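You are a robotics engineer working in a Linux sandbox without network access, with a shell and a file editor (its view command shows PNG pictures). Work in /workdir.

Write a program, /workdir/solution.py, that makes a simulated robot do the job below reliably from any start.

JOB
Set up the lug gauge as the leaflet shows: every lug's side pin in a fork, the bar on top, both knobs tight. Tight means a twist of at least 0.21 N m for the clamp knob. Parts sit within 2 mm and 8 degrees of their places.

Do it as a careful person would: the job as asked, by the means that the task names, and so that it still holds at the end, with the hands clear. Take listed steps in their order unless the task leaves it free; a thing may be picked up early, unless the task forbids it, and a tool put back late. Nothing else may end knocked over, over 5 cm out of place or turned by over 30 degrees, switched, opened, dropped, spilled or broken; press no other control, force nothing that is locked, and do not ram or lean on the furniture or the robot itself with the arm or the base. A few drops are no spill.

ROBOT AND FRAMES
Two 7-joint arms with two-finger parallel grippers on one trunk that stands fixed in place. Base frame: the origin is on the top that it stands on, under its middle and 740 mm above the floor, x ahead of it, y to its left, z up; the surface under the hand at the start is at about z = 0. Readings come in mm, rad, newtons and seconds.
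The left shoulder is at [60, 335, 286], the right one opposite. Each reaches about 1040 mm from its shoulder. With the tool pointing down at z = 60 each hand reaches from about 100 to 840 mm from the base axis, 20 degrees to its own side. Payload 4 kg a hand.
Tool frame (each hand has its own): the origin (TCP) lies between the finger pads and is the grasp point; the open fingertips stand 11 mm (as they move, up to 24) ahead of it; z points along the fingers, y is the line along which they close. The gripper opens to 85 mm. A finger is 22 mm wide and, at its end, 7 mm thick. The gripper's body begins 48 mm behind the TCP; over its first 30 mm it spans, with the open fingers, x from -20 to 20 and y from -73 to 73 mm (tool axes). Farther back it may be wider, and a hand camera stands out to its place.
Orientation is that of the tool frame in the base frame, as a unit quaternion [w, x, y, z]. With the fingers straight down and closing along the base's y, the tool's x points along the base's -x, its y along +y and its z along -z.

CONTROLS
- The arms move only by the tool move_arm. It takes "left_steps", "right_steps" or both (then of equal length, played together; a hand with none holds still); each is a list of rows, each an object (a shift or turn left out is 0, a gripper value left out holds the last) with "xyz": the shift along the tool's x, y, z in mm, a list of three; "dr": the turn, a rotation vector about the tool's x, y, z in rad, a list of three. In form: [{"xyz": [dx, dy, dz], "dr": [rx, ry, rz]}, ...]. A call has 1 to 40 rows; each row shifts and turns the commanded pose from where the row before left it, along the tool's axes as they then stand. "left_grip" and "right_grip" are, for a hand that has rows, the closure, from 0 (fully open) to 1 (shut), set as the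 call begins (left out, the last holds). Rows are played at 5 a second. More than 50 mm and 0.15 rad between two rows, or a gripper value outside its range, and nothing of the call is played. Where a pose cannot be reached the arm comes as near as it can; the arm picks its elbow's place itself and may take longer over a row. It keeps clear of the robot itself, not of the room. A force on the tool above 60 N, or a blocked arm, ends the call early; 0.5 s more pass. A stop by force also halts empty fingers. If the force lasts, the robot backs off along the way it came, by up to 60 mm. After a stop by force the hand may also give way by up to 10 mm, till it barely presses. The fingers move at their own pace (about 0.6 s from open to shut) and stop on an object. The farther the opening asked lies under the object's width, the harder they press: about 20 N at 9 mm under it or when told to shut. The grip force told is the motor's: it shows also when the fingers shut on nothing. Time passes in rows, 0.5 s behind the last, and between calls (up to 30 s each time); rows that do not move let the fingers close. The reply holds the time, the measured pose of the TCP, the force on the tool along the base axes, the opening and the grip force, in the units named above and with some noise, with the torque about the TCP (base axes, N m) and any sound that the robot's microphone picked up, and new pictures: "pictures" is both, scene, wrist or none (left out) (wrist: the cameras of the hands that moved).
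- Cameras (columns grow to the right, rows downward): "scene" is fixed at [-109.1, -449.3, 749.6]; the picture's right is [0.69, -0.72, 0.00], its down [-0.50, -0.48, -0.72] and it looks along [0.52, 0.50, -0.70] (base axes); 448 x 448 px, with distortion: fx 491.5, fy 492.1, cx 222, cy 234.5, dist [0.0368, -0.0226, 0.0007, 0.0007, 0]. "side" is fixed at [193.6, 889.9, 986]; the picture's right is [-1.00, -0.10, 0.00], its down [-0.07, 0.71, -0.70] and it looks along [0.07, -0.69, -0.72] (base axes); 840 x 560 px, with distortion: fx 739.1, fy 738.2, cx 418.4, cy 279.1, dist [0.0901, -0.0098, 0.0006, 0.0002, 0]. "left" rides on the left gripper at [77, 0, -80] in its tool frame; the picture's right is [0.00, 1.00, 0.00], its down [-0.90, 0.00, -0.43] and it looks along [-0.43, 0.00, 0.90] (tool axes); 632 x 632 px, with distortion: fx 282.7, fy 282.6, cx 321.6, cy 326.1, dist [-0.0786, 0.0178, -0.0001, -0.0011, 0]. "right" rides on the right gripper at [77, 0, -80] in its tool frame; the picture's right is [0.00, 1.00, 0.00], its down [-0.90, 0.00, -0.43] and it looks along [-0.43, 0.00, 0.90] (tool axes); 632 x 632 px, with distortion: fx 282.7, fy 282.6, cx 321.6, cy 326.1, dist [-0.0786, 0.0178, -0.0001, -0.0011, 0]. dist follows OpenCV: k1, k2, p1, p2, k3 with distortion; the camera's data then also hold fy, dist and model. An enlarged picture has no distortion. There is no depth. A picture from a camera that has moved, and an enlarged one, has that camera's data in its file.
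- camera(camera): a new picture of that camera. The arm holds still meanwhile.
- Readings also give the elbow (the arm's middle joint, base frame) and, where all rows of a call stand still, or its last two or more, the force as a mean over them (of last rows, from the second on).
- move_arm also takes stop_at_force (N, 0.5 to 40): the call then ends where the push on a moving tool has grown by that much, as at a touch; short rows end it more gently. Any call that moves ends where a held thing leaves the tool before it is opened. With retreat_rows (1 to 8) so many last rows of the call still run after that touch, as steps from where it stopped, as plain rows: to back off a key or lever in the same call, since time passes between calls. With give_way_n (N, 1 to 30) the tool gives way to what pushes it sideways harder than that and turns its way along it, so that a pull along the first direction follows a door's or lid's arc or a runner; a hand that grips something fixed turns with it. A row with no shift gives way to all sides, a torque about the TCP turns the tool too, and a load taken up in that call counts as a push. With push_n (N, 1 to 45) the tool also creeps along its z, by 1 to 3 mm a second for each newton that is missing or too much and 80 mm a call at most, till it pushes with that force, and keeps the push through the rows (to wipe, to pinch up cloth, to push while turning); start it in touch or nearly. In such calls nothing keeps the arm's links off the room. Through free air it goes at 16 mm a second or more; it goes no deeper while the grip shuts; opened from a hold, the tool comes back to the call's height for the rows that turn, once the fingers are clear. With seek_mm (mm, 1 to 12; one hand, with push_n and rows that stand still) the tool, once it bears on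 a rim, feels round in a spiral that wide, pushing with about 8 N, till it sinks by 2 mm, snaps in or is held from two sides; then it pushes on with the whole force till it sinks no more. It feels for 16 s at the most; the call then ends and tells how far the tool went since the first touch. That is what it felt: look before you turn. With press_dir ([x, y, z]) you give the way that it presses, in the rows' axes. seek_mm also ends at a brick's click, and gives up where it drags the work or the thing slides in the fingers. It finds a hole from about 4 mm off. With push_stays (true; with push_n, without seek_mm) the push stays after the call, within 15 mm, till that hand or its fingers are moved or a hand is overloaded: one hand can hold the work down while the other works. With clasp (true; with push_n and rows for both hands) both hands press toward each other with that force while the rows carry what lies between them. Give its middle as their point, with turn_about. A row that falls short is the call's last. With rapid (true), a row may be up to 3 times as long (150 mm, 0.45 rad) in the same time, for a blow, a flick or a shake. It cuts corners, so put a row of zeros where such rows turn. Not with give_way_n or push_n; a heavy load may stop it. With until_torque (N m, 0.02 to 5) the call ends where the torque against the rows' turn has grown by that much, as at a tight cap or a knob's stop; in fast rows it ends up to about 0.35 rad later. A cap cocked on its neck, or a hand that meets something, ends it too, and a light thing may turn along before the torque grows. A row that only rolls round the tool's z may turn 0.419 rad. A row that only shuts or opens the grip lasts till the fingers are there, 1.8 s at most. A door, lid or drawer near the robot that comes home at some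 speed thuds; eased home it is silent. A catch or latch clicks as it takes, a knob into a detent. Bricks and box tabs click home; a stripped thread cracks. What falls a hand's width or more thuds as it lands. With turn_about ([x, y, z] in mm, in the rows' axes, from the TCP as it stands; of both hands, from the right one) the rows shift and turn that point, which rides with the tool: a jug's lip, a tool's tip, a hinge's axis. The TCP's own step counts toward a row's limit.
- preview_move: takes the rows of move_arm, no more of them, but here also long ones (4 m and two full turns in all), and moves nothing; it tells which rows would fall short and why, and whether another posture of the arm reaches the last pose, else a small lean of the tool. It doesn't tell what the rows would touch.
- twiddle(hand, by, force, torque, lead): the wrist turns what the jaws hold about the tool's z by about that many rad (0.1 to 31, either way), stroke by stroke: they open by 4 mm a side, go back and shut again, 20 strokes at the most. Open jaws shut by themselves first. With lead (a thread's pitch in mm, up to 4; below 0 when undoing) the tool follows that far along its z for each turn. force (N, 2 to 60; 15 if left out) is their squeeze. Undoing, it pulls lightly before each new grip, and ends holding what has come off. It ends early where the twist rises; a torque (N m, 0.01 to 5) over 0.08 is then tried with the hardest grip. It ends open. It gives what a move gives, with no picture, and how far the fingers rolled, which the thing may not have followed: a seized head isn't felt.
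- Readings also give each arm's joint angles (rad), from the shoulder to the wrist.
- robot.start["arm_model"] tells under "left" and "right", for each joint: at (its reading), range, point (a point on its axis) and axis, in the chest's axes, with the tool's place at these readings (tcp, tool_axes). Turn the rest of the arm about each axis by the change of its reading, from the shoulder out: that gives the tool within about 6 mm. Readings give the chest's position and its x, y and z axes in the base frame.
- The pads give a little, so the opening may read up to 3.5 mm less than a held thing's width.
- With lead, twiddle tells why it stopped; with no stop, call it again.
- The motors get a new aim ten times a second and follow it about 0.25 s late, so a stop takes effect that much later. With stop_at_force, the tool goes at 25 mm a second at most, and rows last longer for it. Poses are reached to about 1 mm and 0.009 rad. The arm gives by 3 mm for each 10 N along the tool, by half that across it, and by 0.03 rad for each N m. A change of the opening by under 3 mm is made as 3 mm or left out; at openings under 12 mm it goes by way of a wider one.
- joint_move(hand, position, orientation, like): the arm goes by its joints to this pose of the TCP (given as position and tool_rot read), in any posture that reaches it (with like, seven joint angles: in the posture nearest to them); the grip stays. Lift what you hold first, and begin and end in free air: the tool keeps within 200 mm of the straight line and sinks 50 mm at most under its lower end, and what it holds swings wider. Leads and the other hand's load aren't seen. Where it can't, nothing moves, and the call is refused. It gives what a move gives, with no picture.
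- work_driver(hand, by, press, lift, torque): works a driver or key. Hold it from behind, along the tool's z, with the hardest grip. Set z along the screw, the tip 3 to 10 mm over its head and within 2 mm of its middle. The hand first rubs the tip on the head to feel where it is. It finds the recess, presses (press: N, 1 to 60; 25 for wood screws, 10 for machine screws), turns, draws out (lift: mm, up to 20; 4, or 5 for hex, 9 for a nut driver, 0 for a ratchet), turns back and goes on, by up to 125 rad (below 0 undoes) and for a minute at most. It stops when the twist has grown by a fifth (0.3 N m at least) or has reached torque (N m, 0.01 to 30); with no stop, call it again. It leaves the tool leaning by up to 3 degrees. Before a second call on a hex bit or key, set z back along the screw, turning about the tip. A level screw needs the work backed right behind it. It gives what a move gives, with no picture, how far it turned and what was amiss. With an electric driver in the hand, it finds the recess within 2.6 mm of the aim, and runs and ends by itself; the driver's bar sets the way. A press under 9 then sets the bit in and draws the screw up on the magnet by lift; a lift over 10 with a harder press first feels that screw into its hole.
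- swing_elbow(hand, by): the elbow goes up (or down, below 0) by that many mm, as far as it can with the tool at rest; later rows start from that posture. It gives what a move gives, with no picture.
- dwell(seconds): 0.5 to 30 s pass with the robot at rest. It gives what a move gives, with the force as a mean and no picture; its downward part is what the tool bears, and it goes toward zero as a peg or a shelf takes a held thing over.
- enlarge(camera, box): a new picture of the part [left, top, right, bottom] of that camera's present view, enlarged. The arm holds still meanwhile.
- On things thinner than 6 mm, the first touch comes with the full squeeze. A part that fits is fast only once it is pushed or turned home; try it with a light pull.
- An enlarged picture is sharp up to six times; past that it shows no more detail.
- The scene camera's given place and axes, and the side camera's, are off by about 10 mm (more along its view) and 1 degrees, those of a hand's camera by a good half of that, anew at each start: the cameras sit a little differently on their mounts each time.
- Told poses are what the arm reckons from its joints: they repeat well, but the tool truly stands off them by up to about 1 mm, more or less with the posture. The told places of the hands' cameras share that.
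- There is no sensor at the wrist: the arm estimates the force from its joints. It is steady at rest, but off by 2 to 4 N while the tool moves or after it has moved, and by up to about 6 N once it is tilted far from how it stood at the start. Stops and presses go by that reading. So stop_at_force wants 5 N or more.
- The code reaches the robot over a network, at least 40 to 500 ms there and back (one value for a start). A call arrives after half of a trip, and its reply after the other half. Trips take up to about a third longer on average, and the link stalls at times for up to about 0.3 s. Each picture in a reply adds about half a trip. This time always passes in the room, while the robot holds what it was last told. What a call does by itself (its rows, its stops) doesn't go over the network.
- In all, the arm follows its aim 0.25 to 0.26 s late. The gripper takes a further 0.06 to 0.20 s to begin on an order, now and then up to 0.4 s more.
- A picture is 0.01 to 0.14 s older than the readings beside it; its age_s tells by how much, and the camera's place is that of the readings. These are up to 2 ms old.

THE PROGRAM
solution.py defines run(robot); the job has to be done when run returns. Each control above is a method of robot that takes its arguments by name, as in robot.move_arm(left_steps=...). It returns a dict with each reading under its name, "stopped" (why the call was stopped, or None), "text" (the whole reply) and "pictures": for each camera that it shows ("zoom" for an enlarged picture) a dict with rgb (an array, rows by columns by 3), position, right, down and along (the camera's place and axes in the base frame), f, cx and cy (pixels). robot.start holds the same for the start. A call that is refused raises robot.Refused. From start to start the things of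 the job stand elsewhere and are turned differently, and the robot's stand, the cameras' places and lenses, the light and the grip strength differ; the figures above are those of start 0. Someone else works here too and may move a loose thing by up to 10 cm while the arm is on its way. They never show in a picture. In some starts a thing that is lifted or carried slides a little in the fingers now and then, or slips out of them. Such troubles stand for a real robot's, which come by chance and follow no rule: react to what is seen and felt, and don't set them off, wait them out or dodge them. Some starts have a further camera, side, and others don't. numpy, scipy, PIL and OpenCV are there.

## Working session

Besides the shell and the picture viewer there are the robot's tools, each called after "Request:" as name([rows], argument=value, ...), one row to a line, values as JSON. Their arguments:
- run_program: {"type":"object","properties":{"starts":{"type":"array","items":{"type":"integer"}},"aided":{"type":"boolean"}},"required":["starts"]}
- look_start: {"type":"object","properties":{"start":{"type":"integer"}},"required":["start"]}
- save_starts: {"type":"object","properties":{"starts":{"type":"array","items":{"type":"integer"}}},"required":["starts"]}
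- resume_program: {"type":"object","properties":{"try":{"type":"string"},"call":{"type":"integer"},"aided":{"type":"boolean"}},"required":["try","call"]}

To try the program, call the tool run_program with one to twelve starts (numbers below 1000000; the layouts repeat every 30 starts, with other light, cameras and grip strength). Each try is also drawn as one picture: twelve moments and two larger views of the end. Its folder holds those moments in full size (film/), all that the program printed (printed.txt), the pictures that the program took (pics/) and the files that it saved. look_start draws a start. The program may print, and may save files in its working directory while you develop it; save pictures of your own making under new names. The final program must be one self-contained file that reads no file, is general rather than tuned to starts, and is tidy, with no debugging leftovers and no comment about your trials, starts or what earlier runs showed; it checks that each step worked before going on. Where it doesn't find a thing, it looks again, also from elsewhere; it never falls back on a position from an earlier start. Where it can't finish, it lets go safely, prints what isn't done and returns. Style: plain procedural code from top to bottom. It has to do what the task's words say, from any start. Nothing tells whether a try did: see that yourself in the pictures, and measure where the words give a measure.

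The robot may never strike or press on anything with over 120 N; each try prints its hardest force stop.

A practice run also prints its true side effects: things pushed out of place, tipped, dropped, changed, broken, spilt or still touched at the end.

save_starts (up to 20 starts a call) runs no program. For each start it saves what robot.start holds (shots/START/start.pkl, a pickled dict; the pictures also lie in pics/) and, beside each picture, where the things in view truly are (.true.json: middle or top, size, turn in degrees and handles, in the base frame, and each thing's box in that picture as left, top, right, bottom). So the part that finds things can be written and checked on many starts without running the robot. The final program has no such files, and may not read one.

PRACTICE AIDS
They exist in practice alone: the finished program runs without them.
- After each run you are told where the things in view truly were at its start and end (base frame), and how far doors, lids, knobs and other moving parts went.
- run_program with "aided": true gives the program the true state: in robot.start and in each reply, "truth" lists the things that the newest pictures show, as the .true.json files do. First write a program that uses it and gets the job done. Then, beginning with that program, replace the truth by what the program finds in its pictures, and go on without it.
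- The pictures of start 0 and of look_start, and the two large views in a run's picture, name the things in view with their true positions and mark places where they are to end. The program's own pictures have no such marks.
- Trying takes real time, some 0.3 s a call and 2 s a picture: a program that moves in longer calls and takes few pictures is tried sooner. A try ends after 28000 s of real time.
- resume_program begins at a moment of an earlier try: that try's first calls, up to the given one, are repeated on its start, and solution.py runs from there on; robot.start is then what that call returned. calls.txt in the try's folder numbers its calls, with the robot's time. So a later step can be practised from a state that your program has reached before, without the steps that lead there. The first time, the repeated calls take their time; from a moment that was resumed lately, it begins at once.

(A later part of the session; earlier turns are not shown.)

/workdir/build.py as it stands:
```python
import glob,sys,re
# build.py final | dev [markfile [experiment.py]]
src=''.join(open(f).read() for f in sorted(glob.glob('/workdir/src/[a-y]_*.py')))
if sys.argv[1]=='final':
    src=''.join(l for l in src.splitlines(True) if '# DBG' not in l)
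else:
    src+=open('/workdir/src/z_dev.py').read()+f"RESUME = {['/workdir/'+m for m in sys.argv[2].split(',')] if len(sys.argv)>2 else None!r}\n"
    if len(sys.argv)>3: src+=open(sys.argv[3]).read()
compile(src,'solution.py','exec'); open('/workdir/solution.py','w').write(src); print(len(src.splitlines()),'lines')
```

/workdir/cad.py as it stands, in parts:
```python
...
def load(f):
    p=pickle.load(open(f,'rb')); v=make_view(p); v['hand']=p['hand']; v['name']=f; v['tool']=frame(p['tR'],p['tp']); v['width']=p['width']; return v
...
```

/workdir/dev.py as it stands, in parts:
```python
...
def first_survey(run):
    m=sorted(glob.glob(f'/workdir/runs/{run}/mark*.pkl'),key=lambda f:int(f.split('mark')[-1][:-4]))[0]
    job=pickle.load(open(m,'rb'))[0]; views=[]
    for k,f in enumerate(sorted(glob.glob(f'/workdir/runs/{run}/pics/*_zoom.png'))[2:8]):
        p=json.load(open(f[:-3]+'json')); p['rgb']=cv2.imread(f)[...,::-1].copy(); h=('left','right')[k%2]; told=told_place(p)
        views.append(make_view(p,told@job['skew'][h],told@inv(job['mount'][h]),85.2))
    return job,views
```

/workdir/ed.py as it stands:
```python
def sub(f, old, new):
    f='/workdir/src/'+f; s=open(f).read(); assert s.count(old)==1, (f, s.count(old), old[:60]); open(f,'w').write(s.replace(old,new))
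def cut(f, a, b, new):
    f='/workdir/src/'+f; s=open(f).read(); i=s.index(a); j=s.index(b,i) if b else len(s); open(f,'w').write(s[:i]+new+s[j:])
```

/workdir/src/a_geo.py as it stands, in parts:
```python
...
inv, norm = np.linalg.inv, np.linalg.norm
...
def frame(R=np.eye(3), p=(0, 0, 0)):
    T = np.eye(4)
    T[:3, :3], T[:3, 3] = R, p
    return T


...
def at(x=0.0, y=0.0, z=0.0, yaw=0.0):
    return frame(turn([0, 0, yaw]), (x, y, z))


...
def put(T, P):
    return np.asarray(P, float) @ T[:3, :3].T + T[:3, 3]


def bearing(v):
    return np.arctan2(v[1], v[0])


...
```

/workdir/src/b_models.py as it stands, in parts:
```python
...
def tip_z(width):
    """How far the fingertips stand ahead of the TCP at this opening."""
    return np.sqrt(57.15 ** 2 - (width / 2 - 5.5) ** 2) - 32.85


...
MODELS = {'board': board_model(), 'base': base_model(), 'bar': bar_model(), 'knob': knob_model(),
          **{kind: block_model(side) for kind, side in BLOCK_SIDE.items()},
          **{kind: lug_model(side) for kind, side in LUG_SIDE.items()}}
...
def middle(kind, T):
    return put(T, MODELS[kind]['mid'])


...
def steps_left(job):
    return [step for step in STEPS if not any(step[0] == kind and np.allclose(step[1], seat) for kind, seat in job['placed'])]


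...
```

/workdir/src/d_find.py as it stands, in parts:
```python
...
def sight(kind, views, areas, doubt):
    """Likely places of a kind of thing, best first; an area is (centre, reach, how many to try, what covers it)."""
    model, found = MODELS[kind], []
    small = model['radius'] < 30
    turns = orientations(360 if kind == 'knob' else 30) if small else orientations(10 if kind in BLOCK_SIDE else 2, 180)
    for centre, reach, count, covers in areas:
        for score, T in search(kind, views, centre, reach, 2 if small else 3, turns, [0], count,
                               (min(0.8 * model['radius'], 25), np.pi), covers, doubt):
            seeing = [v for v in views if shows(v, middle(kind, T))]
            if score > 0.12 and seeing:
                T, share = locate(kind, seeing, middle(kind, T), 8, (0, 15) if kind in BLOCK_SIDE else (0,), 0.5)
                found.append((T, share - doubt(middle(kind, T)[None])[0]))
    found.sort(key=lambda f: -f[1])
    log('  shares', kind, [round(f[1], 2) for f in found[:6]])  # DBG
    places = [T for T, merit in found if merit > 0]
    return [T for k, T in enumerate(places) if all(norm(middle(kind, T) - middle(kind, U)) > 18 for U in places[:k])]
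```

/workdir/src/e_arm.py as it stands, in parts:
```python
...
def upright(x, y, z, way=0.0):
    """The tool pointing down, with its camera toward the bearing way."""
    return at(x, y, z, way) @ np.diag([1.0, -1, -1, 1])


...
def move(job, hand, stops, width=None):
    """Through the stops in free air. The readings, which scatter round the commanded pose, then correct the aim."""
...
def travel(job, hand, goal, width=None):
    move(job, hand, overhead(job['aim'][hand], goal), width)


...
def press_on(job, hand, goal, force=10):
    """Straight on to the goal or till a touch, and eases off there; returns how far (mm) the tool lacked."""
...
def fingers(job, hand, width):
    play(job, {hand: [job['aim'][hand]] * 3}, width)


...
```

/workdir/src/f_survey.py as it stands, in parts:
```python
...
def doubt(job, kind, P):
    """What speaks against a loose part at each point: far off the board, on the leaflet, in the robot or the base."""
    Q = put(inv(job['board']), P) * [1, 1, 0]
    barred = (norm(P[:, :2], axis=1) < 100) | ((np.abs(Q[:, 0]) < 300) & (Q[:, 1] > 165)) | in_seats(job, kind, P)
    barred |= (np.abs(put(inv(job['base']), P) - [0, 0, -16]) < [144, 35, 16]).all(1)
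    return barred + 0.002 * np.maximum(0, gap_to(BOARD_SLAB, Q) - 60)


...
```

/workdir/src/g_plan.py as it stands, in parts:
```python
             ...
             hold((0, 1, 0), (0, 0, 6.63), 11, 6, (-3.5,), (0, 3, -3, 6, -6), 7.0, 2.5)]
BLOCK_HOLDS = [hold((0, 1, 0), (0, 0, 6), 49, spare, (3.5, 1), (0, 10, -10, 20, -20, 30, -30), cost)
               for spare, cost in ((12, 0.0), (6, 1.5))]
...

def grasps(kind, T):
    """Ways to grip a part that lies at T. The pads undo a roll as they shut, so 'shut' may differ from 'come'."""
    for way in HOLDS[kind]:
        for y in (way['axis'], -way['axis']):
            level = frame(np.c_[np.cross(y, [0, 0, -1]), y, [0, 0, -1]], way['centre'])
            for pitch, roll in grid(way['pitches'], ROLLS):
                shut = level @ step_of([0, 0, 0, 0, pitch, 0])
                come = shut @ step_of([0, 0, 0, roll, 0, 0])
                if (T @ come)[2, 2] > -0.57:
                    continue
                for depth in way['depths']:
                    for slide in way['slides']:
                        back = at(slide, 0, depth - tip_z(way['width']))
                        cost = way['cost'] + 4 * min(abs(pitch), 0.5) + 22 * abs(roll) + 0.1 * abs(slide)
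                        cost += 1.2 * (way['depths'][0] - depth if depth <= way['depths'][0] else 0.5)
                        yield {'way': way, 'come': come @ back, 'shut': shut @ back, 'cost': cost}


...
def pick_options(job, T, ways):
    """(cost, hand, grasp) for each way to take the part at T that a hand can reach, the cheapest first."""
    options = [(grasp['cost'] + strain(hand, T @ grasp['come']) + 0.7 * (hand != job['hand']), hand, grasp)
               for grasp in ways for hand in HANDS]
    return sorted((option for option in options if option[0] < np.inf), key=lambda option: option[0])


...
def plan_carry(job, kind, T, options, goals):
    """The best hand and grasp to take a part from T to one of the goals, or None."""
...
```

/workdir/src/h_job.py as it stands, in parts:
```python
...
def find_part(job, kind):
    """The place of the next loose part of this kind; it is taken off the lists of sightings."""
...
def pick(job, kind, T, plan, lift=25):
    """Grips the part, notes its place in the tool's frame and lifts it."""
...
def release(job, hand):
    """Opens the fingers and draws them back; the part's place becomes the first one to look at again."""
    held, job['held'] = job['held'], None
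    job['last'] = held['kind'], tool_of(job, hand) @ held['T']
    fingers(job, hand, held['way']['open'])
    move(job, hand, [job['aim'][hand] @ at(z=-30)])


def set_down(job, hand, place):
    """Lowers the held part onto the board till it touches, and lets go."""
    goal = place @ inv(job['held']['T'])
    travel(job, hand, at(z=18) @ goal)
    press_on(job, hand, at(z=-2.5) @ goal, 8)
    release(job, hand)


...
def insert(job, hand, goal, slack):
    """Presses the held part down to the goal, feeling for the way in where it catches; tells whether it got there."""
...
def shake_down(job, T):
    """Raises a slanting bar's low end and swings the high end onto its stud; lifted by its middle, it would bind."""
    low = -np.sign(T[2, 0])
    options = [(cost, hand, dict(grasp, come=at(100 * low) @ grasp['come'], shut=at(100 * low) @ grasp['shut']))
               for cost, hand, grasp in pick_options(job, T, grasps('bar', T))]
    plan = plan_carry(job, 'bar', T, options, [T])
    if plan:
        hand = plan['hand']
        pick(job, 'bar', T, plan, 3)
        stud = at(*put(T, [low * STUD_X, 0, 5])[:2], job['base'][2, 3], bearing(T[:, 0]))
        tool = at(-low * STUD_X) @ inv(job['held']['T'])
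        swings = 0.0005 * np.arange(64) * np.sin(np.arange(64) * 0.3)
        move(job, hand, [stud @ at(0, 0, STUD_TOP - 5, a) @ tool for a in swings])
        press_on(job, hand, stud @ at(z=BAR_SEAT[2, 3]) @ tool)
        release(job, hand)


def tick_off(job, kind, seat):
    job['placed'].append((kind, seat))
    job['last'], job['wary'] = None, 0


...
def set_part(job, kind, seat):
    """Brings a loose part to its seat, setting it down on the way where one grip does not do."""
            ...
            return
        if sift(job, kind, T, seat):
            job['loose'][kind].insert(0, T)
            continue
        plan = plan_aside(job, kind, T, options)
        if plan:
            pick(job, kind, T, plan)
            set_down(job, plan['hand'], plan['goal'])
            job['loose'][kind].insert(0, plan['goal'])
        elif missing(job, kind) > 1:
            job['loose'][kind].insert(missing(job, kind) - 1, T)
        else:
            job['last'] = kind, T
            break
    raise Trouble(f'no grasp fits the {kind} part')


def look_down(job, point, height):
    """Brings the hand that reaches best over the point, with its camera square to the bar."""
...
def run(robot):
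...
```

```bash
cd /workdir && python - <<'EOF'
from ed import *
sub('d_find.py',"found.append((T, share - doubt(middle(kind, T)[None])[0]))","found.append((T, ((share + score) / 2 if small else share) - doubt(middle(kind, T)[None])[0]))")
EOF
cat > t9.py <<'EOF'
exec(open('/workdir/t7.py').read().split("def one(a)")[0])
def one(run):
    job,views=first_survey(run); x,y,level=job['board'][:3,3]; out=[]
    s=int(run.split('start')[1])%30
    poses=pickle.load(open(f'data/pose{s}.pkl','rb'))
    for kind in ('gold','black','knob'):
        r=sight(kind,views,[((x,y,level+7),520,14,[])],lambda P:doubt(job,kind,P))
        true=[middle(k,T) for k,T,_,_ in poses if k==kind]
        rank=lambda r:sorted(next((i for i,T in enumerate(r) if norm((middle(kind,T)-p)[:2])<14),99) for p in true)
        a,b=rank(job['loose'][kind]),rank(r)
        if a!=list(range(len(true))) or b!=a: out.append((kind,a,b))
    return run,out
if __name__=='__main__':
    with Pool(2) as P:
        for o in P.imap(one,[r.split('/')[1] for r in sorted(glob.glob('runs/043_*')+glob.glob('runs/03[23]_*')+glob.glob('runs/046_*'))]):
            if o[1]: print(*o)
EOF
python t9.py; python pl.py | cut -c1-200; python t5.py black "range(1,len(rests('black')))" 4 | cut -c1-200
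```

```text
046_start141 [('black', [0, 1, 3], [0, 1, 2])]
9 gold [348.9 350.2  13.7 110.7  27.7] plan left 7.1 z [ 0.    0.5  -0.87] y [-1.  0.  0.] tcp [ 0.   -4.12 31.14] open 17 twist 0.3 1.41 span 298.0 1s
10 gold [463.  159.4  11.7 112.2  14.5] plan left 11.5 z [-0.1   0.12 -0.99] y [ 0.99  0.01 -0.1 ] tcp [  2.31 -10.62  28.84] open 17 twist -2.32 -0.88 span 511.0 4s
14 gold [255.1 339.3  14.3 174.    0.3] plan left 7.6 z [ 0.21  0.   -0.98] y [0.98 0.   0.21] tcp [-4.59  2.5  29.61] open 17 twist -1.65 -1.17 span 271.0 2s
18 gold [220.2 278.3  15.1 174.3   0.1] plan right 6.4 z [ 0.   -0.12 -0.99] y [-1.  0.  0.] tcp [ 0.    5.17 29.63] open 17 twist 0.17 0.47 span 595.0 1s
20 black [ 358.1 -273.9   12.     5.5   27.5] ASIDE plan right 11.4 z [-0.5   0.   -0.87] y [ 0. -1.  0.] tcp [27.75  0.   19.01] open 18 twist -0.15 -1.52 span 342.0 -> [233.5   3.1  12.2 -30.   25.8
20 black [233.5   3.1  10.  -30.    0. ] plan right 3.6 z [ 0.  0. -1.] y [1. 0. 0.] tcp [ 0.  -2.5 30.1] open 17 twist -0.05 -2.29 span 383.0 5s
21 black [ 415.7 -162.9   16.2   82.8   89.7] ASIDE plan right 12.0 z [ 0.1  -0.99 -0.  ] y [-0.99 -0.1  -0.  ] tcp [-2.49 23.67 16.  ] open 17 twist -0.48 1.76 span 395.0 -> [ 248.2    3.9   13.2 -15
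21 black [ 248.2    3.9   13.2 -150.    35.5] plan right 5.0 z [ 0.   -0.12 -0.99] y [-1.  0.  0.] tcp [ 0.    0.42 31.93] open 17 twist 0.74 0.74 span 495.0 4s
22 red [ 95.2 179.9   6.1  80.1  10. ] plan left 7.6 z [ 0.5   0.   -0.87] y [0. 1. 0.] tcp [17.21  0.   36.2 ] open 61 twist 0.01 2.04 span 295.0 1s
22 black [ 377.6 -130.4   11.2  -88.4    0.7] plan left 8.6 z [-0.1   0.   -0.99] y [ 0.99  0.   -0.1 ] tcp [ 2.49 -2.5  31.67] open 17 twist 1.04 -0.63 span 595.0 3s
black [-0.4 0.4 0.8] [202.4 -85.2 23.4 12.5 142.7] > [-1. 0. 0.] c10 > [-0.4 0. -0.9] c10 > OK 3 24s
black [-0.4 0.4 0.8] [442.6 282.8 23.4 -19.3 142.7] > [-1. 0. 0.] c14 > [-0.4 0. -0.9] c10 > OK 3 17s
black [-0.4 0.4 0.8] [374.2 -9.  23.4 14.1 142.7] > [-0.9 0.  0.4] c11 > [-0.4 0. -0.9] c10 > OK 3 17s
black [-0.4 0.4 0.8] [263.2 279.9 23.4  3.8 142.7] > [-1. 0. 0.] c10 > [-0.4 0. -0.9] c10 > OK 3 24s
black [ 0.5 -0.1 0.8] [ 218.8  -1.1  24.1 -121.  147.8] > [ 0.5 -0.1 0.8] c11 > [ 0.5 -0.1 0.8] c11 > [ 0.5 -0.1 0.8] c11 > [ 0.5 -0.1 0.8] c11 > [-0.9 0.  0.4] c16 > [-0.4 0. -0.9] c10 > LOOP 50s
black [ 0.5 -0.1 0.8] [386.6 56.7 24.1 103.3 147.8] > [ 0.5 -0.1 0.8] c11 > [-0.9 0.  0.4] c14 > [-0.4 0. -0.9] c10 > OK 3 23s
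black [ 0.5 -0.1 0.8] [333. 148.8 24.1 -68.5 147.8] > [ 0.5 -0.1 0.8] c5 > [-0.9 0.  0.4] c14 > [-0.4 0. -0.9] c10 > OK 3 31s
black [ 0.5 -0.1 0.8] [240.4 184.3 24.1 -11.5 147.8] > [ 0.5 -0.1 0.8] c11 > [ 0.5 -0.1 0.8] c11 > [ 0.5 -0.1 0.8] c11 > [-0.9 0.  0.4] c14 > [-0.4 0. -0.9] c10 > OK 3 42s
black [0.5 0.4 0.8] [ 185.3 133.6  23.4 -151.6 142.5] > [-0.9 0.  0.4] c16 > [-0.4 0. -0.9] c10 > OK 3 15s
black [0.5 0.4 0.8] [222. 156.8 23.4 163. 142.5] > [0.5 0.4 0.8] c15 > [-0.9 0.  0.4] c16 > [-0.4 0. -0.9] c10 > OK 3 22s
black [0.5 0.4 0.8] [254.7 257.8 23.4 -89.4 142.5] > [-0.9 0.  0.4] c15 > [-0.4 0. -0.9] c10 > OK 3 16s
black [0.5 0.4 0.8] [ 209.2 -127.9  23.4  -7.  142.5] > [-0.9 0.  0.4] c19 > [-0.4 0. -0.9] c10 > OK 3 15s
black [0.5 0.9 0. ] [ 269.7 -23.7  24. -157.5  90. ] > [ 0.4 0. -0.9] c15 > OK 4 4s
black [0.5 0.9 0. ] [233.6 -66.1 24. -68.8 90. ] > [ 0.4 0. -0.9] c13 > OK 3 4s
black [0.5 0.9 0. ] [180.4 274.8 24. -95.5 90. ] > [ 0.4 0. -0.9] c13 > OK 3 4s
black [0.5 0.9 0. ] [ 211.4 276.7  24. -104.4  90. ] > [ 0.4 0. -0.9] c13 > OK 3 4s
black [-1. 0. 0.] [ 300.9 -224.  15.  159.7  90. ] > [-0.4 0. -0.9] c16 > OK 3 4s
black [-1. 0. 0.] [ 188.3 -227.  15. -113.7  90. ] > [-0.4 0. -0.9] c14 > OK 3 7s
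black [-1. 0. 0.] [ 211.4  59.6  15. -129.4  90. ] > [-0.4 0. -0.9] c10 > OK 3 9s
black [-1. 0. 0.] [335.2 84.1 15. -94.7 90. ] > [-0.6 0. -0.8] c17 > OK 3 5s
black [ 0. -1. 0.] [263.4 157.1 15.5 59.2 90. ] > [ 0. -0.6 -0.8] c15 > OK 3 5s
black [ 0. -1. 0.] [208.6 248.8 15.5 96.2 90. ] > [ 0. -0.4 -0.9] c17 > OK 3 3s
black [ 0. -1. 0.] [ 205.1 -176.7  15.5 -109.9  90. ] > [ 0. -0.4 -0.9] c14 > OK 3 4s
black [ 0. -1. 0.] [ 218.5 129.6  15.5 -105.2  90. ] > [ 0. -0.4 -0.9] c20 > OK 3 4s
```

```bash
cd /workdir && cat x3.py; python build.py dev runs/046_start141/mark307.pkl,runs/043_start134/mark298.pkl,runs/046_start141/mark178.pkl,runs/042_start90/mark341.pkl x3.py; python - <<'EOF'
import pickle
for m in 'runs/046_start141/mark307.pkl,runs/043_start134/mark298.pkl,runs/046_start141/mark178.pkl,runs/042_start90/mark341.pkl'.split(','): print(pickle.load(open('/workdir/'+m,'rb'))[0]['now']['time_s'])
EOF
```

```text
def experiment(job):
    kind, seat = steps_left(job)[0]
    set_part(job, kind, seat)
1692 lines
673.3
505.5
333.5
616.0
```

Request:
resume_program(try="046_start141", call=307)

```text
start 141: the program ran to its end; ended at 897 s after 91 calls; force stops 0; side effects: none; picture: runs/047_start141/film.png
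truly, at the start (base frame, mm): gauge base middle [335.0, 30.0, 42.0], turned -90.0 degrees; plated lug middle [246.0, 186.0, 18.0], turned -119.0 degrees; plated lug middle [322.0, 235.0, 22.0], turned -160.0 degrees; plated lug middle [434.0, 237.0, 18.0], turned -166.0 degrees; nest block middle [167.0, 149.0, 19.0], turned -99.0 degrees; plated lug middle [425.0, -155.0, 20.0], turned 83.0 degrees; plated lug middle [257.0, 70.0, 18.0], turned -82.0 degrees; plated lug middle [259.0, -113.0, 18.0], turned 90.0 degrees; nest block middle [171.0, -150.0, 20.0], turned 109.0 degrees; gauge bar middle [422.0, 30.0, 23.0], turned -90.0 degrees; clamp knob middle [250.0, 309.0, 18.0], turned 66.0 degrees; clamp knob middle [350.0, -294.0, 18.0], turned 92.0 degrees; gauge leaflet middle [570.0, 30.0, 133.0], turned -90.0 degrees; gauge kit board middle [310.0, 30.0, 9.0], turned -90.0 degrees; white tray middle [555.0, 580.0, 15.0], turned -90.0 degrees
truly, at the end (base frame, mm): gauge base middle [335.0, 30.0, 42.0], turned -90.0 degrees; plated lug middle [335.0, 53.0, 46.0], turned -180.0 degrees; plated lug middle [335.0, 85.0, 46.0], turned -180.0 degrees; plated lug middle [335.0, 118.0, 46.0], turned -180.0 degrees; nest block middle [333.0, 85.0, 36.0], turned -90.0 degrees; plated lug middle [336.0, -58.0, 46.0], turned -180.0 degrees; plated lug middle [335.0, 8.0, 46.0], turned -180.0 degrees; plated lug middle [335.0, -25.0, 46.0], turned 180.0 degrees; nest block middle [333.0, -25.0, 36.0], turned -90.0 degrees; gauge bar middle [422.0, 30.0, 23.0], turned -90.0 degrees; clamp knob middle [250.0, 309.0, 18.0], turned 66.0 degrees; clamp knob middle [350.0, -294.0, 18.0], turned 92.0 degrees; gauge kit board middle [310.0, 30.0, 9.0], turned -90.0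 degrees; gauge leaflet middle [570.0, 30.0, 133.0], turned -90.0 degrees; yellow cloth middle [319.0, -502.0, 18.0], its own corners [[252.0, -436.0, 1.0], [216.0, -521.0, 21.0], [419.0, -531.0, 3.0], [354.0, -400.0, 1.0]], 34% lying open
```

Request:
resume_program(try="043_start134", call=298)

```text
start 134: the program ran to its end; ended at 624 s after 58 calls; force stops 0; side effects: none; picture: runs/048_start134/film.png
truly, at the start (base frame, mm): gauge base middle [320.0, 140.0, 42.0], turned -90.0 degrees; plated lug middle [372.0, 345.0, 22.0], turned 166.0 degrees; plated lug middle [310.0, 313.0, 21.0], turned 162.0 degrees; plated lug middle [247.0, 345.0, 22.0], turned 174.0 degrees; nest block middle [179.0, 292.0, 20.0], turned 176.0 degrees; plated lug middle [335.0, -42.0, 19.0], turned 120.0 degrees; plated lug middle [283.0, -55.0, 22.0], turned -84.0 degrees; plated lug middle [418.0, -59.0, 18.0], turned -87.0 degrees; nest block middle [200.0, 3.0, 20.0], turned 53.0 degrees; gauge bar middle [407.0, 140.0, 23.0], turned -90.0 degrees; clamp knob middle [349.0, 451.0, 18.0], turned -62.0 degrees; clamp knob middle [308.0, -232.0, 8.0], turned -111.0 degrees; gauge leaflet middle [571.0, 117.0, 133.0], turned -89.0 degrees; gauge kit board middle [295.0, 140.0, 9.0], turned -90.0 degrees; white tray middle [555.0, 680.0, 15.0], turned -90.0 degrees
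truly, at the end (base frame, mm): gauge base middle [320.0, 140.0, 42.0], turned -90.0 degrees; plated lug middle [320.0, 162.0, 46.0], turned -180.0 degrees; plated lug middle [319.0, 195.0, 46.0], turned -180.0 degrees; plated lug middle [320.0, 228.0, 46.0], turned -180.0 degrees; nest block middle [317.0, 195.0, 36.0], turned -90.0 degrees; plated lug middle [335.0, -42.0, 19.0], turned 120.0 degrees; plated lug middle [283.0, -55.0, 22.0], turned -84.0 degrees; plated lug middle [418.0, -59.0, 18.0], turned -87.0 degrees; nest block middle [317.0, 85.0, 36.0], turned -90.0 degrees; gauge bar middle [407.0, 140.0, 23.0], turned -90.0 degrees; clamp knob middle [349.0, 451.0, 18.0], turned -62.0 degrees; clamp knob middle [308.0, -232.0, 8.0], turned -111.0 degrees; gauge kit board middle [295.0, 140.0, 9.0], turned -90.0 degrees; gauge leaflet middle [571.0, 117.0, 133.0], turned -89.0 degrees; yellow cloth middle [319.0, -402.0, 18.0], its own corners [[252.0, -336.0, 1.0], [216.0, -421.0, 21.0], [419.0, -431.0, 3.0], [354.0, -300.0, 1.0]], 34% lying open
```

```bash
cd /workdir && for f in runs/04[78]_*/log.txt; do echo "## $f"; grep -v -E "settle|shares|survey" $f | cut -c1-190; done
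```

```text
## runs/047_start141/log.txt
/workdir/runs/046_start141/mark307.pkl 673.8
close black right [ 445.4 -153.5   23.8  117.2  131.9] 0.54
plan right 4.6 z [0.43 0.61 0.67] y [ 0.04  0.72 -0.69] tcp [ -7.91 -12.57  -8.29] open 22 twist 1.66 -0.03 span 427.0
pregrasp [-0.84 -0.49 -0.29] [ 0.43  0.47 -0.03] 0.62
  press [-0.5   0.04  0.12] [ 2. -2. -2.] [-0.8, 0.7, -0.1]
grip 16.5 45.0 [-0.5, 1.0, 0.0]
STOP stopped in row 2 (right hand): the force on the tool changed by as much as was asked; the commanded pose now lies on the row's line, as far along as the tool got 713.9
  press [-0.37  0.97 -3.55] [ 0. -3. -0.] [-1.8, -0.9, 1.0]
close black right [239.3  -0.5  23.8  53.7 143.7] 0.59
plan right 11.4 z [0.5  0.   0.87] y [0. 1. 0.] tcp [-13.9    0.   -17.45] open 17 twist -0.03 0.91 span 358.0
pregrasp [-0.18 -0.6  -0.12] [-0.06 -0.17 -0.01] 0.67
  press [0.24 0.2  0.25] [-2.  1. -3.] [-0.1, -1.0, 0.6]
grip 10.9 44.5 [-0.1, -1.0, 0.7]
STOP stopped in row 2 (right hand): the force on the tool changed by as much as was asked; the commanded pose now lies on the row's line, as far along as the tool got 751.7
  press [-0.13 -0.39 -3.04] [-0. -4. -1.] [0.2, -1.1, 3.0]
close black right [243.4  -1.8  23.7 113.7 143.8] 0.57
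plan right 18.0 z [-0.26  0.1   0.96] y [ 0.03  0.99 -0.1 ] tcp [  1.36  -2.91 -21.63] open 17 twist 0.71 1.77 span 600.0
pregrasp [-0.52 -0.32 -0.26] [ 0.71  0.06 -0.22] 0.62
  press [-0.21  0.27  0.2 ] [ 2. -1. -1.] [0.9, 0.4, 1.4]
grip 11.2 44.5 [1.0, 0.9, 1.8]
  press [ 1.21  0.28 -0.64] [ 2.  3. -1.] [-0.3, -0.7, 3.4]
close black right [245.1 -13.9  14.8 -39.3  89.3] 0.51
plan right 9.8 z [-0.87  0.   -0.5 ] y [0. 1. 0.] tcp [28.58  0.   16.55] open 18 twist 0.71 1.55 span 484.0
pregrasp [-0.75 -0.4  -0.18] [ 0.19 -0.12  0.19] 0.73
  press [-0.32 -0.53 -0.24] [-6. -3. -5.] [-1.9, -0.8, 1.7]
grip 11.2 44.5 [-1.4, -0.6, 1.7]
STOP stopped in row 2 (right hand): the force on the tool changed by as much as was asked; the commanded pose now lies on the row's line, as far along as the tool got 845.5
  press [ 1.51 -0.37 -3.08] [-2.  2.  1.] [0.1, -0.1, -1.4]
close black right [248.1   1.5  10.7 -61.3   0.6] 0.6
plan left 3.4 z [ 0.  0. -1.] y [1. 0. 0.] tcp [ 0.  -2.5 30.1] open 17 twist 1.57 -0.64 span 390.0
pregrasp [ 1.47 -0.99 -0.04] [-0.32 -0.06  0.27] 0.68
  press [-0.22  0.05 -0.46] [ 0. -0. -1.] [2.9, 0.3, 0.4]
grip 9.9 45.5 [3.1, 0.4, 0.8]
hover 20 held [-0.48 -0.14  0.14] [-0.09 -0.33  0.04] 0.73 base [ 1.4  -1.24 -0.19] -0.01 0.67 9.9
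hover 8 held [-0.05 -0.    0.06] [-0.    0.1  -0.03] 0.71 base [ 0.03  0.25 -0.08] 0.01 0.63 9.9
  press [ 0.13 -0.46 -0.32] [-0.  1. -2.] [2.2, 0.5, 2.5]
lack 0.31
seated [-0.35 -0.33  0.12] [0.1  0.03 0.36] 0.68
END 398 calls 251 s real 63 s cpu
## runs/048_start134/log.txt
/workdir/runs/043_start134/mark298.pkl 505.6
close gold left [324.  251.9  39.7 104.5 126.5] 0.49
plan left 13.5 z [-0.67 -0.44  0.59] y [ 0.19 -0.88 -0.44] tcp [17.26  3.73 -0.72] open 28 twist -1.3 -1.57 span 284.0
pregrasp [-0.14  0.85 -0.44] [ 0.26  0.29 -0.06] 0.63
  press [0.22 0.39 0.51] [ 1. -3.  2.] [-1.7, 0.9, -0.8]
grip 17.1 28.6 [2.0, 2.3, -0.7]
STOP stopped in row 2 (left hand): the force on the tool changed by as much as was asked; the commanded pose now lies on the row's line, as far along as the tool got 546.3
  press [-0.29  0.02 -3.5 ] [-4.  2. -4.] [-1.1, 0.5, 0.0]
close gold left [ 215.2   27.2   15.7 -103.4   90. ] 0.62
plan left 10.4 z [-0.97  0.   -0.26] y [0. 1. 0.] tcp [32.06  0.   12.25] open 18 twist 0.64 -1.79 span 419.0
pregrasp [-0.18  0.09 -0.01] [-0.1  -0.    0.09] 0.75
  press [-0.1  -0.06 -0.06] [ 1.  1. -1.] [-2.0, 0.4, 0.3]
grip 10.7 27.8 [-1.8, 0.2, 0.4]
  press [ 0.68 -0.4  -1.06] [4. 1. 3.] [-2.1, 0.9, 2.2]
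close gold left [228.6  18.7  11.3  60.8   0.7] 0.53
plan left 3.1 z [ 0.  0. -1.] y [-1.  0.  0.] tcp [ 0.   2.5 30.1] open 17 twist 0.57 1.97 span 360.0
pregrasp [ 0.25 -0.17 -0.42] [-0.22 -0.26  0.01] 0.71
  press [-0.47  0.05 -0.25] [ 1.  2. -2.] [-1.0, 0.9, 0.3]
grip 9.9 28.2 [-1.0, 0.8, 0.5]
hover 20 held [-0.3   0.13  0.43] [ 0.07 -0.48 -0.03] 0.7 base [-0.82 -2.65 -0.84] 0.23 0.66 9.9
hover 8 held [-0.01 -0.02 -0.01] [-0.03  0.01 -0.05] 0.71 base [-0.18 -0.1  -0.29] -0.02 0.64 9.9
STOP stopped in row 2 (left hand): the force on the tool changed by as much as was asked; the commanded pose now lies on the row's line, as far along as the tool got 621.3
  press [ 0.12  0.17 -0.87] [ 2. -1.  4.] [-1.1, -1.0, 0.7]
lack 0.87
seated [ 0.11 -0.12 -0.15] [-0.23 -0.28 -0.33] 0.65
END 356 calls 137 s real 38 s cpu
```

```bash
cd /workdir && python - <<'EOF'
from ed import *
sub('g_plan.py','''def grasps(kind, T):
    """Ways to grip a part that lies at T. The pads undo a roll as they shut, so 'shut' may differ from 'come'."""''',
'''def grasps(kind, T, along=0):
    """Ways to grip a part that lies at T, so far along it. The pads undo a roll, so 'shut' may differ from 'come'."""''')
sub('g_plan.py',"y, [0, 0, -1]], way['centre'])","y, [0, 0, -1]], way['centre'] + [along, 0, 0])")
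sub('g_plan.py',"(0, 10, -10, 20, -20, 30, -30), cost)","(0, 10, -10, 20, -20, 30, -30, 40, -40), cost)")
sub('h_job.py',"""    options = [(cost, hand, dict(grasp, come=at(100 * low) @ grasp['come'], shut=at(100 * low) @ grasp['shut']))
               for cost, hand, grasp in pick_options(job, T, grasps('bar', T))]
    plan = plan_carry(job, 'bar', T, options, [T])
""","""    plan = plan_carry(job, 'bar', T, pick_options(job, T, grasps('bar', T, 100 * low)), [T])
""")
sub('h_job.py','''def tick_off(''','''def lies_beside_base(job, kind, T):
    """Whether a block or the bar at T lies on the board, along one of the base's long sides."""
    U, (half, side, _) = inv(job['base']) @ T, MODELS[kind]['corners'].max(0)
    return half > 30 and abs(U[0, 0]) > 0.95 and abs(U[0, 3]) < 150 and abs(U[1, 3]) < side + 60 and U[2, 3] < -10


def draw_out(job, kind, T):
    """Makes room for a finger between such a part and the base; returns where the part should then lie.

    It is pushed lengthwise till one end stands out. Once it does, the bar is swung away by that end.
    """
    U, (half, _, top) = inv(job['base']) @ T, MODELS[kind]['solids'][0].max(0)
    end, out = np.sign(U[0, 3] * U[0, 0]), np.sign(U[1, 3] * U[1, 1])
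    if kind == 'bar':
        goal = T @ at(-end * half, 0, 14, 0.16 * end * out) @ at(end * half)
        plan = plan_carry(job, kind, T, pick_options(job, T, grasps(kind, T, 118 * end)), [goal])
        if plan:
            pick(job, kind, T, plan, 14)
            move(job, plan['hand'], [goal @ inv(job['held']['T'])])
            release(job, plan['hand'])
            return at(z=-8) @ goal
    behind, shift = put(T, [-end * (half + 11), 4 * out, top - 4 + tip_z(0)]), 174 - half - abs(U[0, 3])
    hand = look_down(job, behind, 50)
    tool = frame(job['aim'][hand][:3, :3], behind)
    fingers(job, hand, 0)
    if press_on(job, hand, tool) < 2:
        press_on(job, hand, at(*T[:2, 0] * end * (shift + 4)) @ tool)
    move(job, hand, [at(*T[:2, 0] * end * -3, 30) @ job['aim'][hand]])
    return T @ at(end * shift)


def tick_off(''')
sub('h_job.py',"""            job['loose'][kind].insert(0, plan['goal'])
""","""            job['loose'][kind].insert(0, plan['goal'])
        elif lies_beside_base(job, kind, T):
            job['loose'][kind].insert(0, draw_out(job, kind, T))
""")
EOF
python build.py dev runs/043_start126/mark443.pkl,runs/043_start125/mark479.pkl x3.py
```

```text
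1723 lines
```

Request:
resume_program(try="043_start126", call=443)

```text
start 126: the program ran to its end; ended at 941 s after 82 calls; force stops 0; side effects: none; picture: runs/049_start126/film.png
truly, at the start (base frame, mm): gauge base middle [335.0, 30.0, 42.0], turned -90.0 degrees; plated lug middle [412.0, 249.0, 22.0], turned -161.0 degrees; plated lug middle [322.0, 235.0, 22.0], turned -160.0 degrees; plated lug middle [260.0, 134.0, 18.0], turned 134.0 degrees; nest block middle [154.0, 214.0, 18.0], turned 162.0 degrees; plated lug middle [258.0, -81.0, 18.0], turned 15.0 degrees; plated lug middle [418.0, -162.0, 18.0], turned -95.0 degrees; plated lug middle [247.0, -147.0, 22.0], turned 149.0 degrees; nest block middle [203.0, 8.0, 20.0], turned -146.0 degrees; gauge bar middle [422.0, 30.0, 23.0], turned -90.0 degrees; clamp knob middle [437.0, 296.0, 18.0], turned -55.0 degrees; clamp knob middle [352.0, -326.0, 8.0], turned 51.0 degrees; gauge leaflet middle [570.0, 30.0, 133.0], turned -90.0 degrees; gauge kit board middle [310.0, 30.0, 9.0], turned -90.0 degrees; white tray middle [555.0, 580.0, 15.0], turned -90.0 degrees; yellow cloth middle [319.0, -502.0, 18.0], its own corners [[252.0, -436.0, 1.0], [216.0, -521.0, 21.0], [419.0, -531.0, 3.0], [354.0, -400.0, 1.0]], 34% lying open
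truly, at the end (base frame, mm): gauge base middle [335.0, 30.0, 42.0], turned -90.0 degrees; plated lug middle [336.0, 118.0, 46.0], turned 180.0 degrees; plated lug middle [336.0, 84.0, 46.0], turned 180.0 degrees; plated lug middle [336.0, 52.0, 46.0], turned 180.0 degrees; nest block middle [333.0, 85.0, 36.0], turned -90.0 degrees; plated lug middle [335.0, 8.0, 46.0], turned -180.0 degrees; plated lug middle [336.0, -58.0, 46.0], turned -180.0 degrees; plated lug middle [335.0, -25.0, 46.0], turned -180.0 degrees; nest block middle [333.0, -25.0, 36.0], turned -90.0 degrees; gauge bar middle [344.0, 29.0, 55.0], turned -90.0 degrees; clamp knob middle [437.0, 296.0, 18.0], turned -55.0 degrees; clamp knob middle [352.0, -326.0, 8.0], turned 51.0 degrees; gauge kit board middle [310.0, 30.0, 9.0], turned -90.0 degrees; gauge leaflet middle [570.0, 30.0, 133.0], turned -90.0 degrees; yellow cloth middle [319.0, -502.0, 18.0], its own corners [[252.0, -436.0, 1.0], [216.0, -521.0, 21.0], [419.0, -531.0, 3.0], [354.0, -400.0, 1.0]], 34% lying open
```

```bash
cd /workdir && for f in runs/049_*/log.txt; do echo "## $f"; grep -v -E "settle|shares|survey" $f | cut -c1-190; done
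```

```text
## runs/049_start126/log.txt
/workdir/runs/043_start126/mark443.pkl 797.6
close bar left [394.3  26.2  19.2 166.6   3. ] 0.13
close bar left [386.3  30.8  10.4  90.2   2.1] 0.84
seated [ 0.14 -0.34 -0.18] [-0.39  0.29  0.2 ] 0.66
seated [-0.22  0.28  0.06] [-0.09  0.22  0.02] 0.68
seated [-0.23 -0.25 -0.01] [ 0.34  0.37 -0.08] 0.64
seated [0.15 0.01 0.04] [ 0.25  0.22 -0.06] 0.59
seated [0.13 0.37 0.19] [ 0.19  0.26 -0.1 ] 0.71
seated [0.03 0.35 0.2 ] [0.05 0.27 0.17] 0.7
  press [-0.01 -0.19  0.21] [-2. -2. -1.] [-2.0, -0.3, -1.3]
  press [ 0.03 -0.5   0.01] [-2. -2. -1.] [-1.6, -0.3, -1.5]
close bar left [386.3  62.6  10.3  90.2   2.5] 0.81
seated [ 0.13 -0.39 -0.15] [-0.6   0.29  0.35] 0.66
seated [-0.21  0.27  0.05] [-0.1   0.22 -0.02] 0.71
seated [-0.22 -0.25  0.02] [ 0.3   0.3  -0.08] 0.65
seated [ 0.14 -0.01  0.07] [ 0.06  0.26 -0.15] 0.59
seated [0.15 0.37 0.17] [ 0.14  0.21 -0.13] 0.71
seated [0.04 0.35 0.18] [0.03 0.23 0.2 ] 0.68
plan left 2.3 z [ 0.  0. -1.] y [0. 1. 0.] tcp [130.     0.    26.19] open 28 twist -1.17 -1.37 span 373.0
pregrasp [-0.71  0.06  0.25] [ 0.05 -0.15 -0.01] 0.84
  press [-0.72  0.16 -0.25] [-1. -2. -2.] [-1.8, 0.4, -1.6]
grip 18.1 26.0 [-1.3, 0.3, -1.5]
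close bar left [410.4  62.1  16.6  80.9   2.4] 0.87
seated [ 0.13 -0.37 -0.16] [-0.49  0.32  0.34] 0.66
seated [-0.21  0.29  0.05] [ 0.01  0.24 -0.01] 0.69
seated [-0.23 -0.29  0.02] [ 0.25  0.31 -0.06] 0.65
seated [ 0.14 -0.    0.06] [ 0.14  0.27 -0.15] 0.59
seated [0.14 0.35 0.17] [ 0.13  0.25 -0.11] 0.7
seated [0.03 0.35 0.19] [-0.    0.29  0.18] 0.69
plan left 0.0 z [ 0.  0. -1.] y [0. 1. 0.] tcp [ 0.    0.   26.19] open 28 twist -1.04 -0.75 span 458.0
pregrasp [-0.72 -0.06  0.1 ] [-0.14 -0.03 -0.04] 0.84
  press [ 0.35  0.01 -0.3 ] [-4.  1. -0.] [-2.1, 0.8, -0.6]
grip 18.1 25.8 [-1.7, 0.8, -0.2]
hover 40 held [-0.74 -0.05  0.08] [-0.01 -0.23  0.09] 0.67 base [-0.68 -0.2  -0.33] 0.07 0.72 18.1
hover 28 held [-0.09 -0.05  0.08] [ 0.01 -0.01  0.  ] 0.69 base [-0.08  0.09 -0.  ] 0.0 0.73 18.1
  catch 3.5 [-3.72 -8.1 ] 0.71 [-2.1, 3.7, -2.4] [ 2. -0. -2.]
  catch 6.5 [ -7.22 -11.78] 0.71 [-3.4, -0.7, -3.1] [1. 1. 1.]
STOP stopped in row 1 (left hand): the force on the tool changed by as much as was asked; the commanded pose now lies on the row's line, as far along as the tool got 936.3
  press [ -0.36  -0.53 -10.29] [-3. -2.  1.] [-2.3, 2.3, -2.4]
lack 10.29
  press [-0.38  0.27 -0.99] [ 4. -1.  1.] [-1.9, 1.4, -1.9]
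lack 0.99
seated [0.02 0.09 0.45] [-0.4   0.16  0.08] 0.82
END 525 calls 219 s real 37 s cpu
```

Request:
resume_program(try="043_start125", call=479)

```text
start 125: the program ran to its end; ended at 982 s after 79 calls; force stops 0; side effects: none; picture: runs/050_start125/film.png
truly, at the start (base frame, mm): gauge base middle [384.0, 49.0, 42.0], turned -90.0 degrees; plated lug middle [294.0, 224.0, 22.0], turned 172.0 degrees; plated lug middle [488.0, 231.0, 18.0], turned 71.0 degrees; plated lug middle [311.0, 93.0, 18.0], turned -90.0 degrees; nest block middle [249.0, 145.0, 20.0], turned 78.0 degrees; plated lug middle [428.0, -168.0, 22.0], turned -25.0 degrees; plated lug middle [482.0, -149.0, 18.0], turned -92.0 degrees; plated lug middle [309.0, -156.0, 22.0], turned -174.0 degrees; nest block middle [247.0, -77.0, 20.0], turned 176.0 degrees; gauge bar middle [471.0, 48.0, 23.0], turned -90.0 degrees; clamp knob middle [286.0, 348.0, 18.0], turned -49.0 degrees; clamp knob middle [399.0, -337.0, 8.0], turned -19.0 degrees; gauge leaflet middle [627.0, -3.0, 133.0], turned -90.0 degrees; gauge kit board middle [359.0, 49.0, 9.0], turned -90.0 degrees
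truly, at the end (base frame, mm): gauge base middle [384.0, 49.0, 42.0], turned -90.0 degrees; plated lug middle [385.0, 137.0, 46.0], turned 180.0 degrees; plated lug middle [384.0, 104.0, 46.0], turned 179.0 degrees; plated lug middle [383.0, 71.0, 46.0], turned 180.0 degrees; nest block middle [381.0, 104.0, 36.0], turned -91.0 degrees; plated lug middle [384.0, -39.0, 46.0], turned 180.0 degrees; plated lug middle [384.0, -6.0, 46.0], turned 180.0 degrees; plated lug middle [384.0, 27.0, 46.0], turned 180.0 degrees; nest block middle [381.0, -6.0, 36.0], turned -90.0 degrees; gauge bar middle [393.0, 49.0, 55.0], turned -90.0 degrees; clamp knob middle [286.0, 348.0, 18.0], turned -49.0 degrees; clamp knob middle [399.0, -337.0, 8.0], turned -19.0 degrees; gauge kit board middle [359.0, 49.0, 9.0], turned -90.0 degrees; gauge leaflet middle [627.0, -3.0, 133.0], turned -90.0 degrees; yellow cloth middle [369.0, -502.0, 18.0], its own corners [[302.0, -436.0, 1.0], [266.0, -521.0, 21.0], [470.0, -531.0, 3.0], [404.0, -400.0, 1.0]], 34% lying open
```

```bash
cd /workdir && grep -v -E "settle|shares|survey|^seated" runs/050_*/log.txt | cut -c1-190; grep -m1 "mark step" runs/046_start141/log.txt; cat > x8.py <<'EOF'
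def experiment(job):
    kind, seat = steps_left(job)[0]
    T = find_part(job, kind)
    goal = job['base'] @ at(50, -35.5 - 24.5 - 25, -16)
    plan = plan_carry(job, kind, T, pick_options(job, T, grasps(kind, T)), [goal, goal @ at(yaw=np.pi)])
    pick(job, kind, T, plan); hand = plan['hand']
    set_down(job, hand, plan['goal'])
    tool = upright(*put(goal, [0, -24.5 - 12, 8 + tip_z(0)]), bearing(job['aim'][hand][:, 0]))
    travel(job, hand, at(z=20) @ tool, 0)
    press_on(job, hand, tool)
    press_on(job, hand, at(*job['base'][:2, 1] * 28) @ tool)
    move(job, hand, [at(z=40) @ job['aim'][hand]])
    job['loose'][kind].insert(0, goal @ at(0, 22))
    set_part(job, kind, seat)
EOF
python build.py dev runs/046_start141/mark$(grep -m1 "mark step" runs/046_start141/log.txt | cut -d' ' -f3).pkl x8.py
```

```text
/workdir/runs/043_start125/mark479.pkl 858.1
close bar right [436.9  48.3  10.3  89.4   0.8] 0.63
  press [-0.18  0.29  0.31] [ 3. -1.  2.] [0.4, 1.9, 0.4]
  press [-0.16  0.87  0.21] [ 3. -1.  2.] [-0.2, 2.0, 0.6]
close bar left [436.8  14.5  10.1  89.7   3.2] 0.76
plan left 3.2 z [ 0.  0. -1.] y [0. 1. 0.] tcp [-130.      0.     26.19] open 28 twist -0.73 -0.62 span 601.0
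pregrasp [-0.24 -0.64 -0.01] [-0.51 -0.1   0.03] 0.65
  press [-0.66 -0.56  0.49] [2. 2. 2.] [1.3, -0.1, -0.2]
grip 17.9 21.1 [1.0, -0.5, 0.0]
close bar left [460.5  16.7  16.5  99.2   2.8] 0.84
plan left 0.0 z [ 0.  0. -1.] y [0. 1. 0.] tcp [ 0.    0.   26.19] open 28 twist -0.77 -0.87 span 508.0
pregrasp [-0.46  0.01  0.16] [-0.24 -0.04  0.03] 0.83
  press [ 0.09  0.05 -0.25] [-4.  3.  3.] [0.7, -0.4, -0.2]
grip 17.9 21.1 [0.8, 0.1, -0.2]
hover 40 held [-0.32 -0.04  0.53] [-0.01 -0.21 -0.16] 0.69 base [-0.02 -0.37  0.46] 0.01 0.71 17.9
hover 28 held [ 0.04 -0.03 -0.02] [-0.01  0.07  0.02] 0.71 base [ 0.15  0.05 -0.15] -0.01 0.7 17.9
  catch 3.5 [-4.44 -5.95] 0.7 [-1.4, 0.4, -0.4] [-1.  3. -0.]
  catch 6.5 [-8.11 -9.09] 0.67 [-0.7, 1.1, 0.6] [-3.  3.  1.]
STOP stopped in row 2 (left hand): the force on the tool changed by as much as was asked; the commanded pose now lies on the row's line, as far along as the tool got 979.1
  press [ 0.38 -0.08 -0.44] [1. 7. 0.] [-1.9, 0.1, 1.0]
lack 0.44
END 558 calls 198 s real 14 s cpu
mark step 21 d 2
1734 lines
```

Request:
resume_program(try="046_start141", call=21)

```text
start 141: the program ran to its end; ended at 99 s after 32 calls; force stops 0; side effects: gang nest0 is still touched; picture: runs/051_start141/film.png
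truly, at the start (base frame, mm): gauge base middle [335.0, 30.0, 42.0], turned -90.0 degrees; plated lug middle [246.0, 186.0, 18.0], turned -119.0 degrees; plated lug middle [322.0, 235.0, 22.0], turned -160.0 degrees; plated lug middle [434.0, 237.0, 18.0], turned -166.0 degrees; nest block middle [167.0, 149.0, 19.0], turned -99.0 degrees; plated lug middle [425.0, -155.0, 20.0], turned 83.0 degrees; plated lug middle [257.0, 70.0, 18.0], turned -82.0 degrees; plated lug middle [259.0, -113.0, 18.0], turned 90.0 degrees; nest block middle [171.0, -150.0, 20.0], turned 109.0 degrees; gauge bar middle [422.0, 30.0, 23.0], turned -90.0 degrees; clamp knob middle [250.0, 309.0, 18.0], turned 66.0 degrees; clamp knob middle [350.0, -294.0, 18.0], turned 92.0 degrees; gauge leaflet middle [570.0, 30.0, 133.0], turned -90.0 degrees; gauge kit board middle [310.0, 30.0, 9.0], turned -90.0 degrees; white tray middle [555.0, 580.0, 15.0], turned -90.0 degrees
truly, at the end (base frame, mm): gauge base middle [335.0, 30.0, 42.0], turned -90.0 degrees; plated lug middle [246.0, 186.0, 18.0], turned -119.0 degrees; plated lug middle [322.0, 235.0, 22.0], turned -160.0 degrees; plated lug middle [434.0, 237.0, 18.0], turned -166.0 degrees; nest block middle [274.0, -20.0, 20.0], turned -90.0 degrees; plated lug middle [425.0, -155.0, 20.0], turned 83.0 degrees; plated lug middle [257.0, 70.0, 18.0], turned -82.0 degrees; plated lug middle [259.0, -113.0, 18.0], turned 90.0 degrees; nest block middle [171.0, -150.0, 20.0], turned 109.0 degrees; gauge bar middle [422.0, 30.0, 23.0], turned -90.0 degrees; clamp knob middle [250.0, 309.0, 18.0], turned 66.0 degrees; clamp knob middle [350.0, -294.0, 18.0], turned 92.0 degrees; gauge kit board middle [310.0, 30.0, 9.0], turned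 -90.0 degrees; yellow cloth middle [319.0, -502.0, 18.0], its own corners [[252.0, -436.0, 1.0], [216.0, -521.0, 21.0], [419.0, -531.0, 3.0], [354.0, -400.0, 1.0]], 34% lying open; gauge leaflet middle [570.0, 30.0, 133.0], turned -90.0 degrees
^^^^^^^^^^^^^^^^^
  File "solution.py", line 1237, in pick
    if excess_width(job, hand, way) < 0.7:
       ~~~~~~~~~~~~^^^^^^^^^^^^^^^^
  File "solution.py", line 1213, in excess_width
    raise Trouble('the part is not between the fingers')
<run_path>.Trouble: the part is not between the fingers
```

```bash
cd /workdir && grep -v -E "settle|shares|survey" runs/051_*/log.txt | cut -c1-190
```

```text
/workdir/runs/046_start141/mark21.pkl 42.2
close red left [170.4 149.4  10.2 -98.8  17.5] 0.63
plan left 3.1 z [-0.26  0.   -0.97] y [ 0. -1.  0.] tcp [-5.12  0.   25.54] open 61 twist -0.12 -0.42 span 261.0
pregrasp [-0.38  0.16  0.01] [ 0.03  0.   -0.02] 0.71
  press [-0.49 -0.23  0.16] [-2. -4. -2.] [1.1, 2.0, 0.3]
grip 49.2 44.5 [0.9, 1.7, 0.1]
STOP stopped in row 2 (left hand): the force on the tool changed by as much as was asked; the commanded pose now lies on the row's line, as far along as the tool got 68.3
  press [-0.7  -0.58 -2.97] [ 1. -1.  5.] [1.5, 1.0, 2.9]
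  press [ 0.1   0.13 -0.23] [ 1.  1. -0.] [1.8, 1.2, 1.7]
  press [ 0.66 -0.37  0.07] [ 1.  4. -0.] [-2.0, 2.6, -0.1]
close red left [274.4 -19.7  10.2 -90.3   0. ] 0.71
plan left 7.1 z [-0.5   0.   -0.87] y [ 0. -1.  0.] tcp [-25.87   0.    41.2 ] open 61 twist -0.42 -0.63 span 530.0
pregrasp [-0.17 -0.04  0.2 ] [-0.08 -0.06 -0.01] 0.7
  press [ 0.35 -0.44 -0.01] [-5. -2. -1.] [1.3, -0.2, 3.2]
grip 0.0 32.2 [1.5, -1.6, 2.6]
Traceback (most recent call last):
  File "solution.py", line 1712, in run
    (globals().get('experiment') or resume_persist)(job, **more)
    ~~~~~~~~~~~~~~~~~~~~~~~~~~~~~~~~~~~~~~~~~~~~~~~^^^^^^^^^^^^^
  File "solution.py", line 1734, in experiment
    set_part(job, kind, seat)
    ~~~~~~~~^^^^^^^^^^^^^^^^^
  File "solution.py", line 1494, in set_part
    pick(job, kind, T, plan)
    ~~~~^^^^^^^^^^^^^^^^^^^^
  File "solution.py", line 1237, in pick
    if excess_width(job, hand, way) < 0.7:
       ~~~~~~~~~~~~^^^^^^^^^^^^^^^^
  File "solution.py", line 1213, in excess_width
    raise Trouble('the part is not between the fingers')
<run_path>.Trouble: the part is not between the fingers

END 53 calls 58 s real 6 s cpu
```

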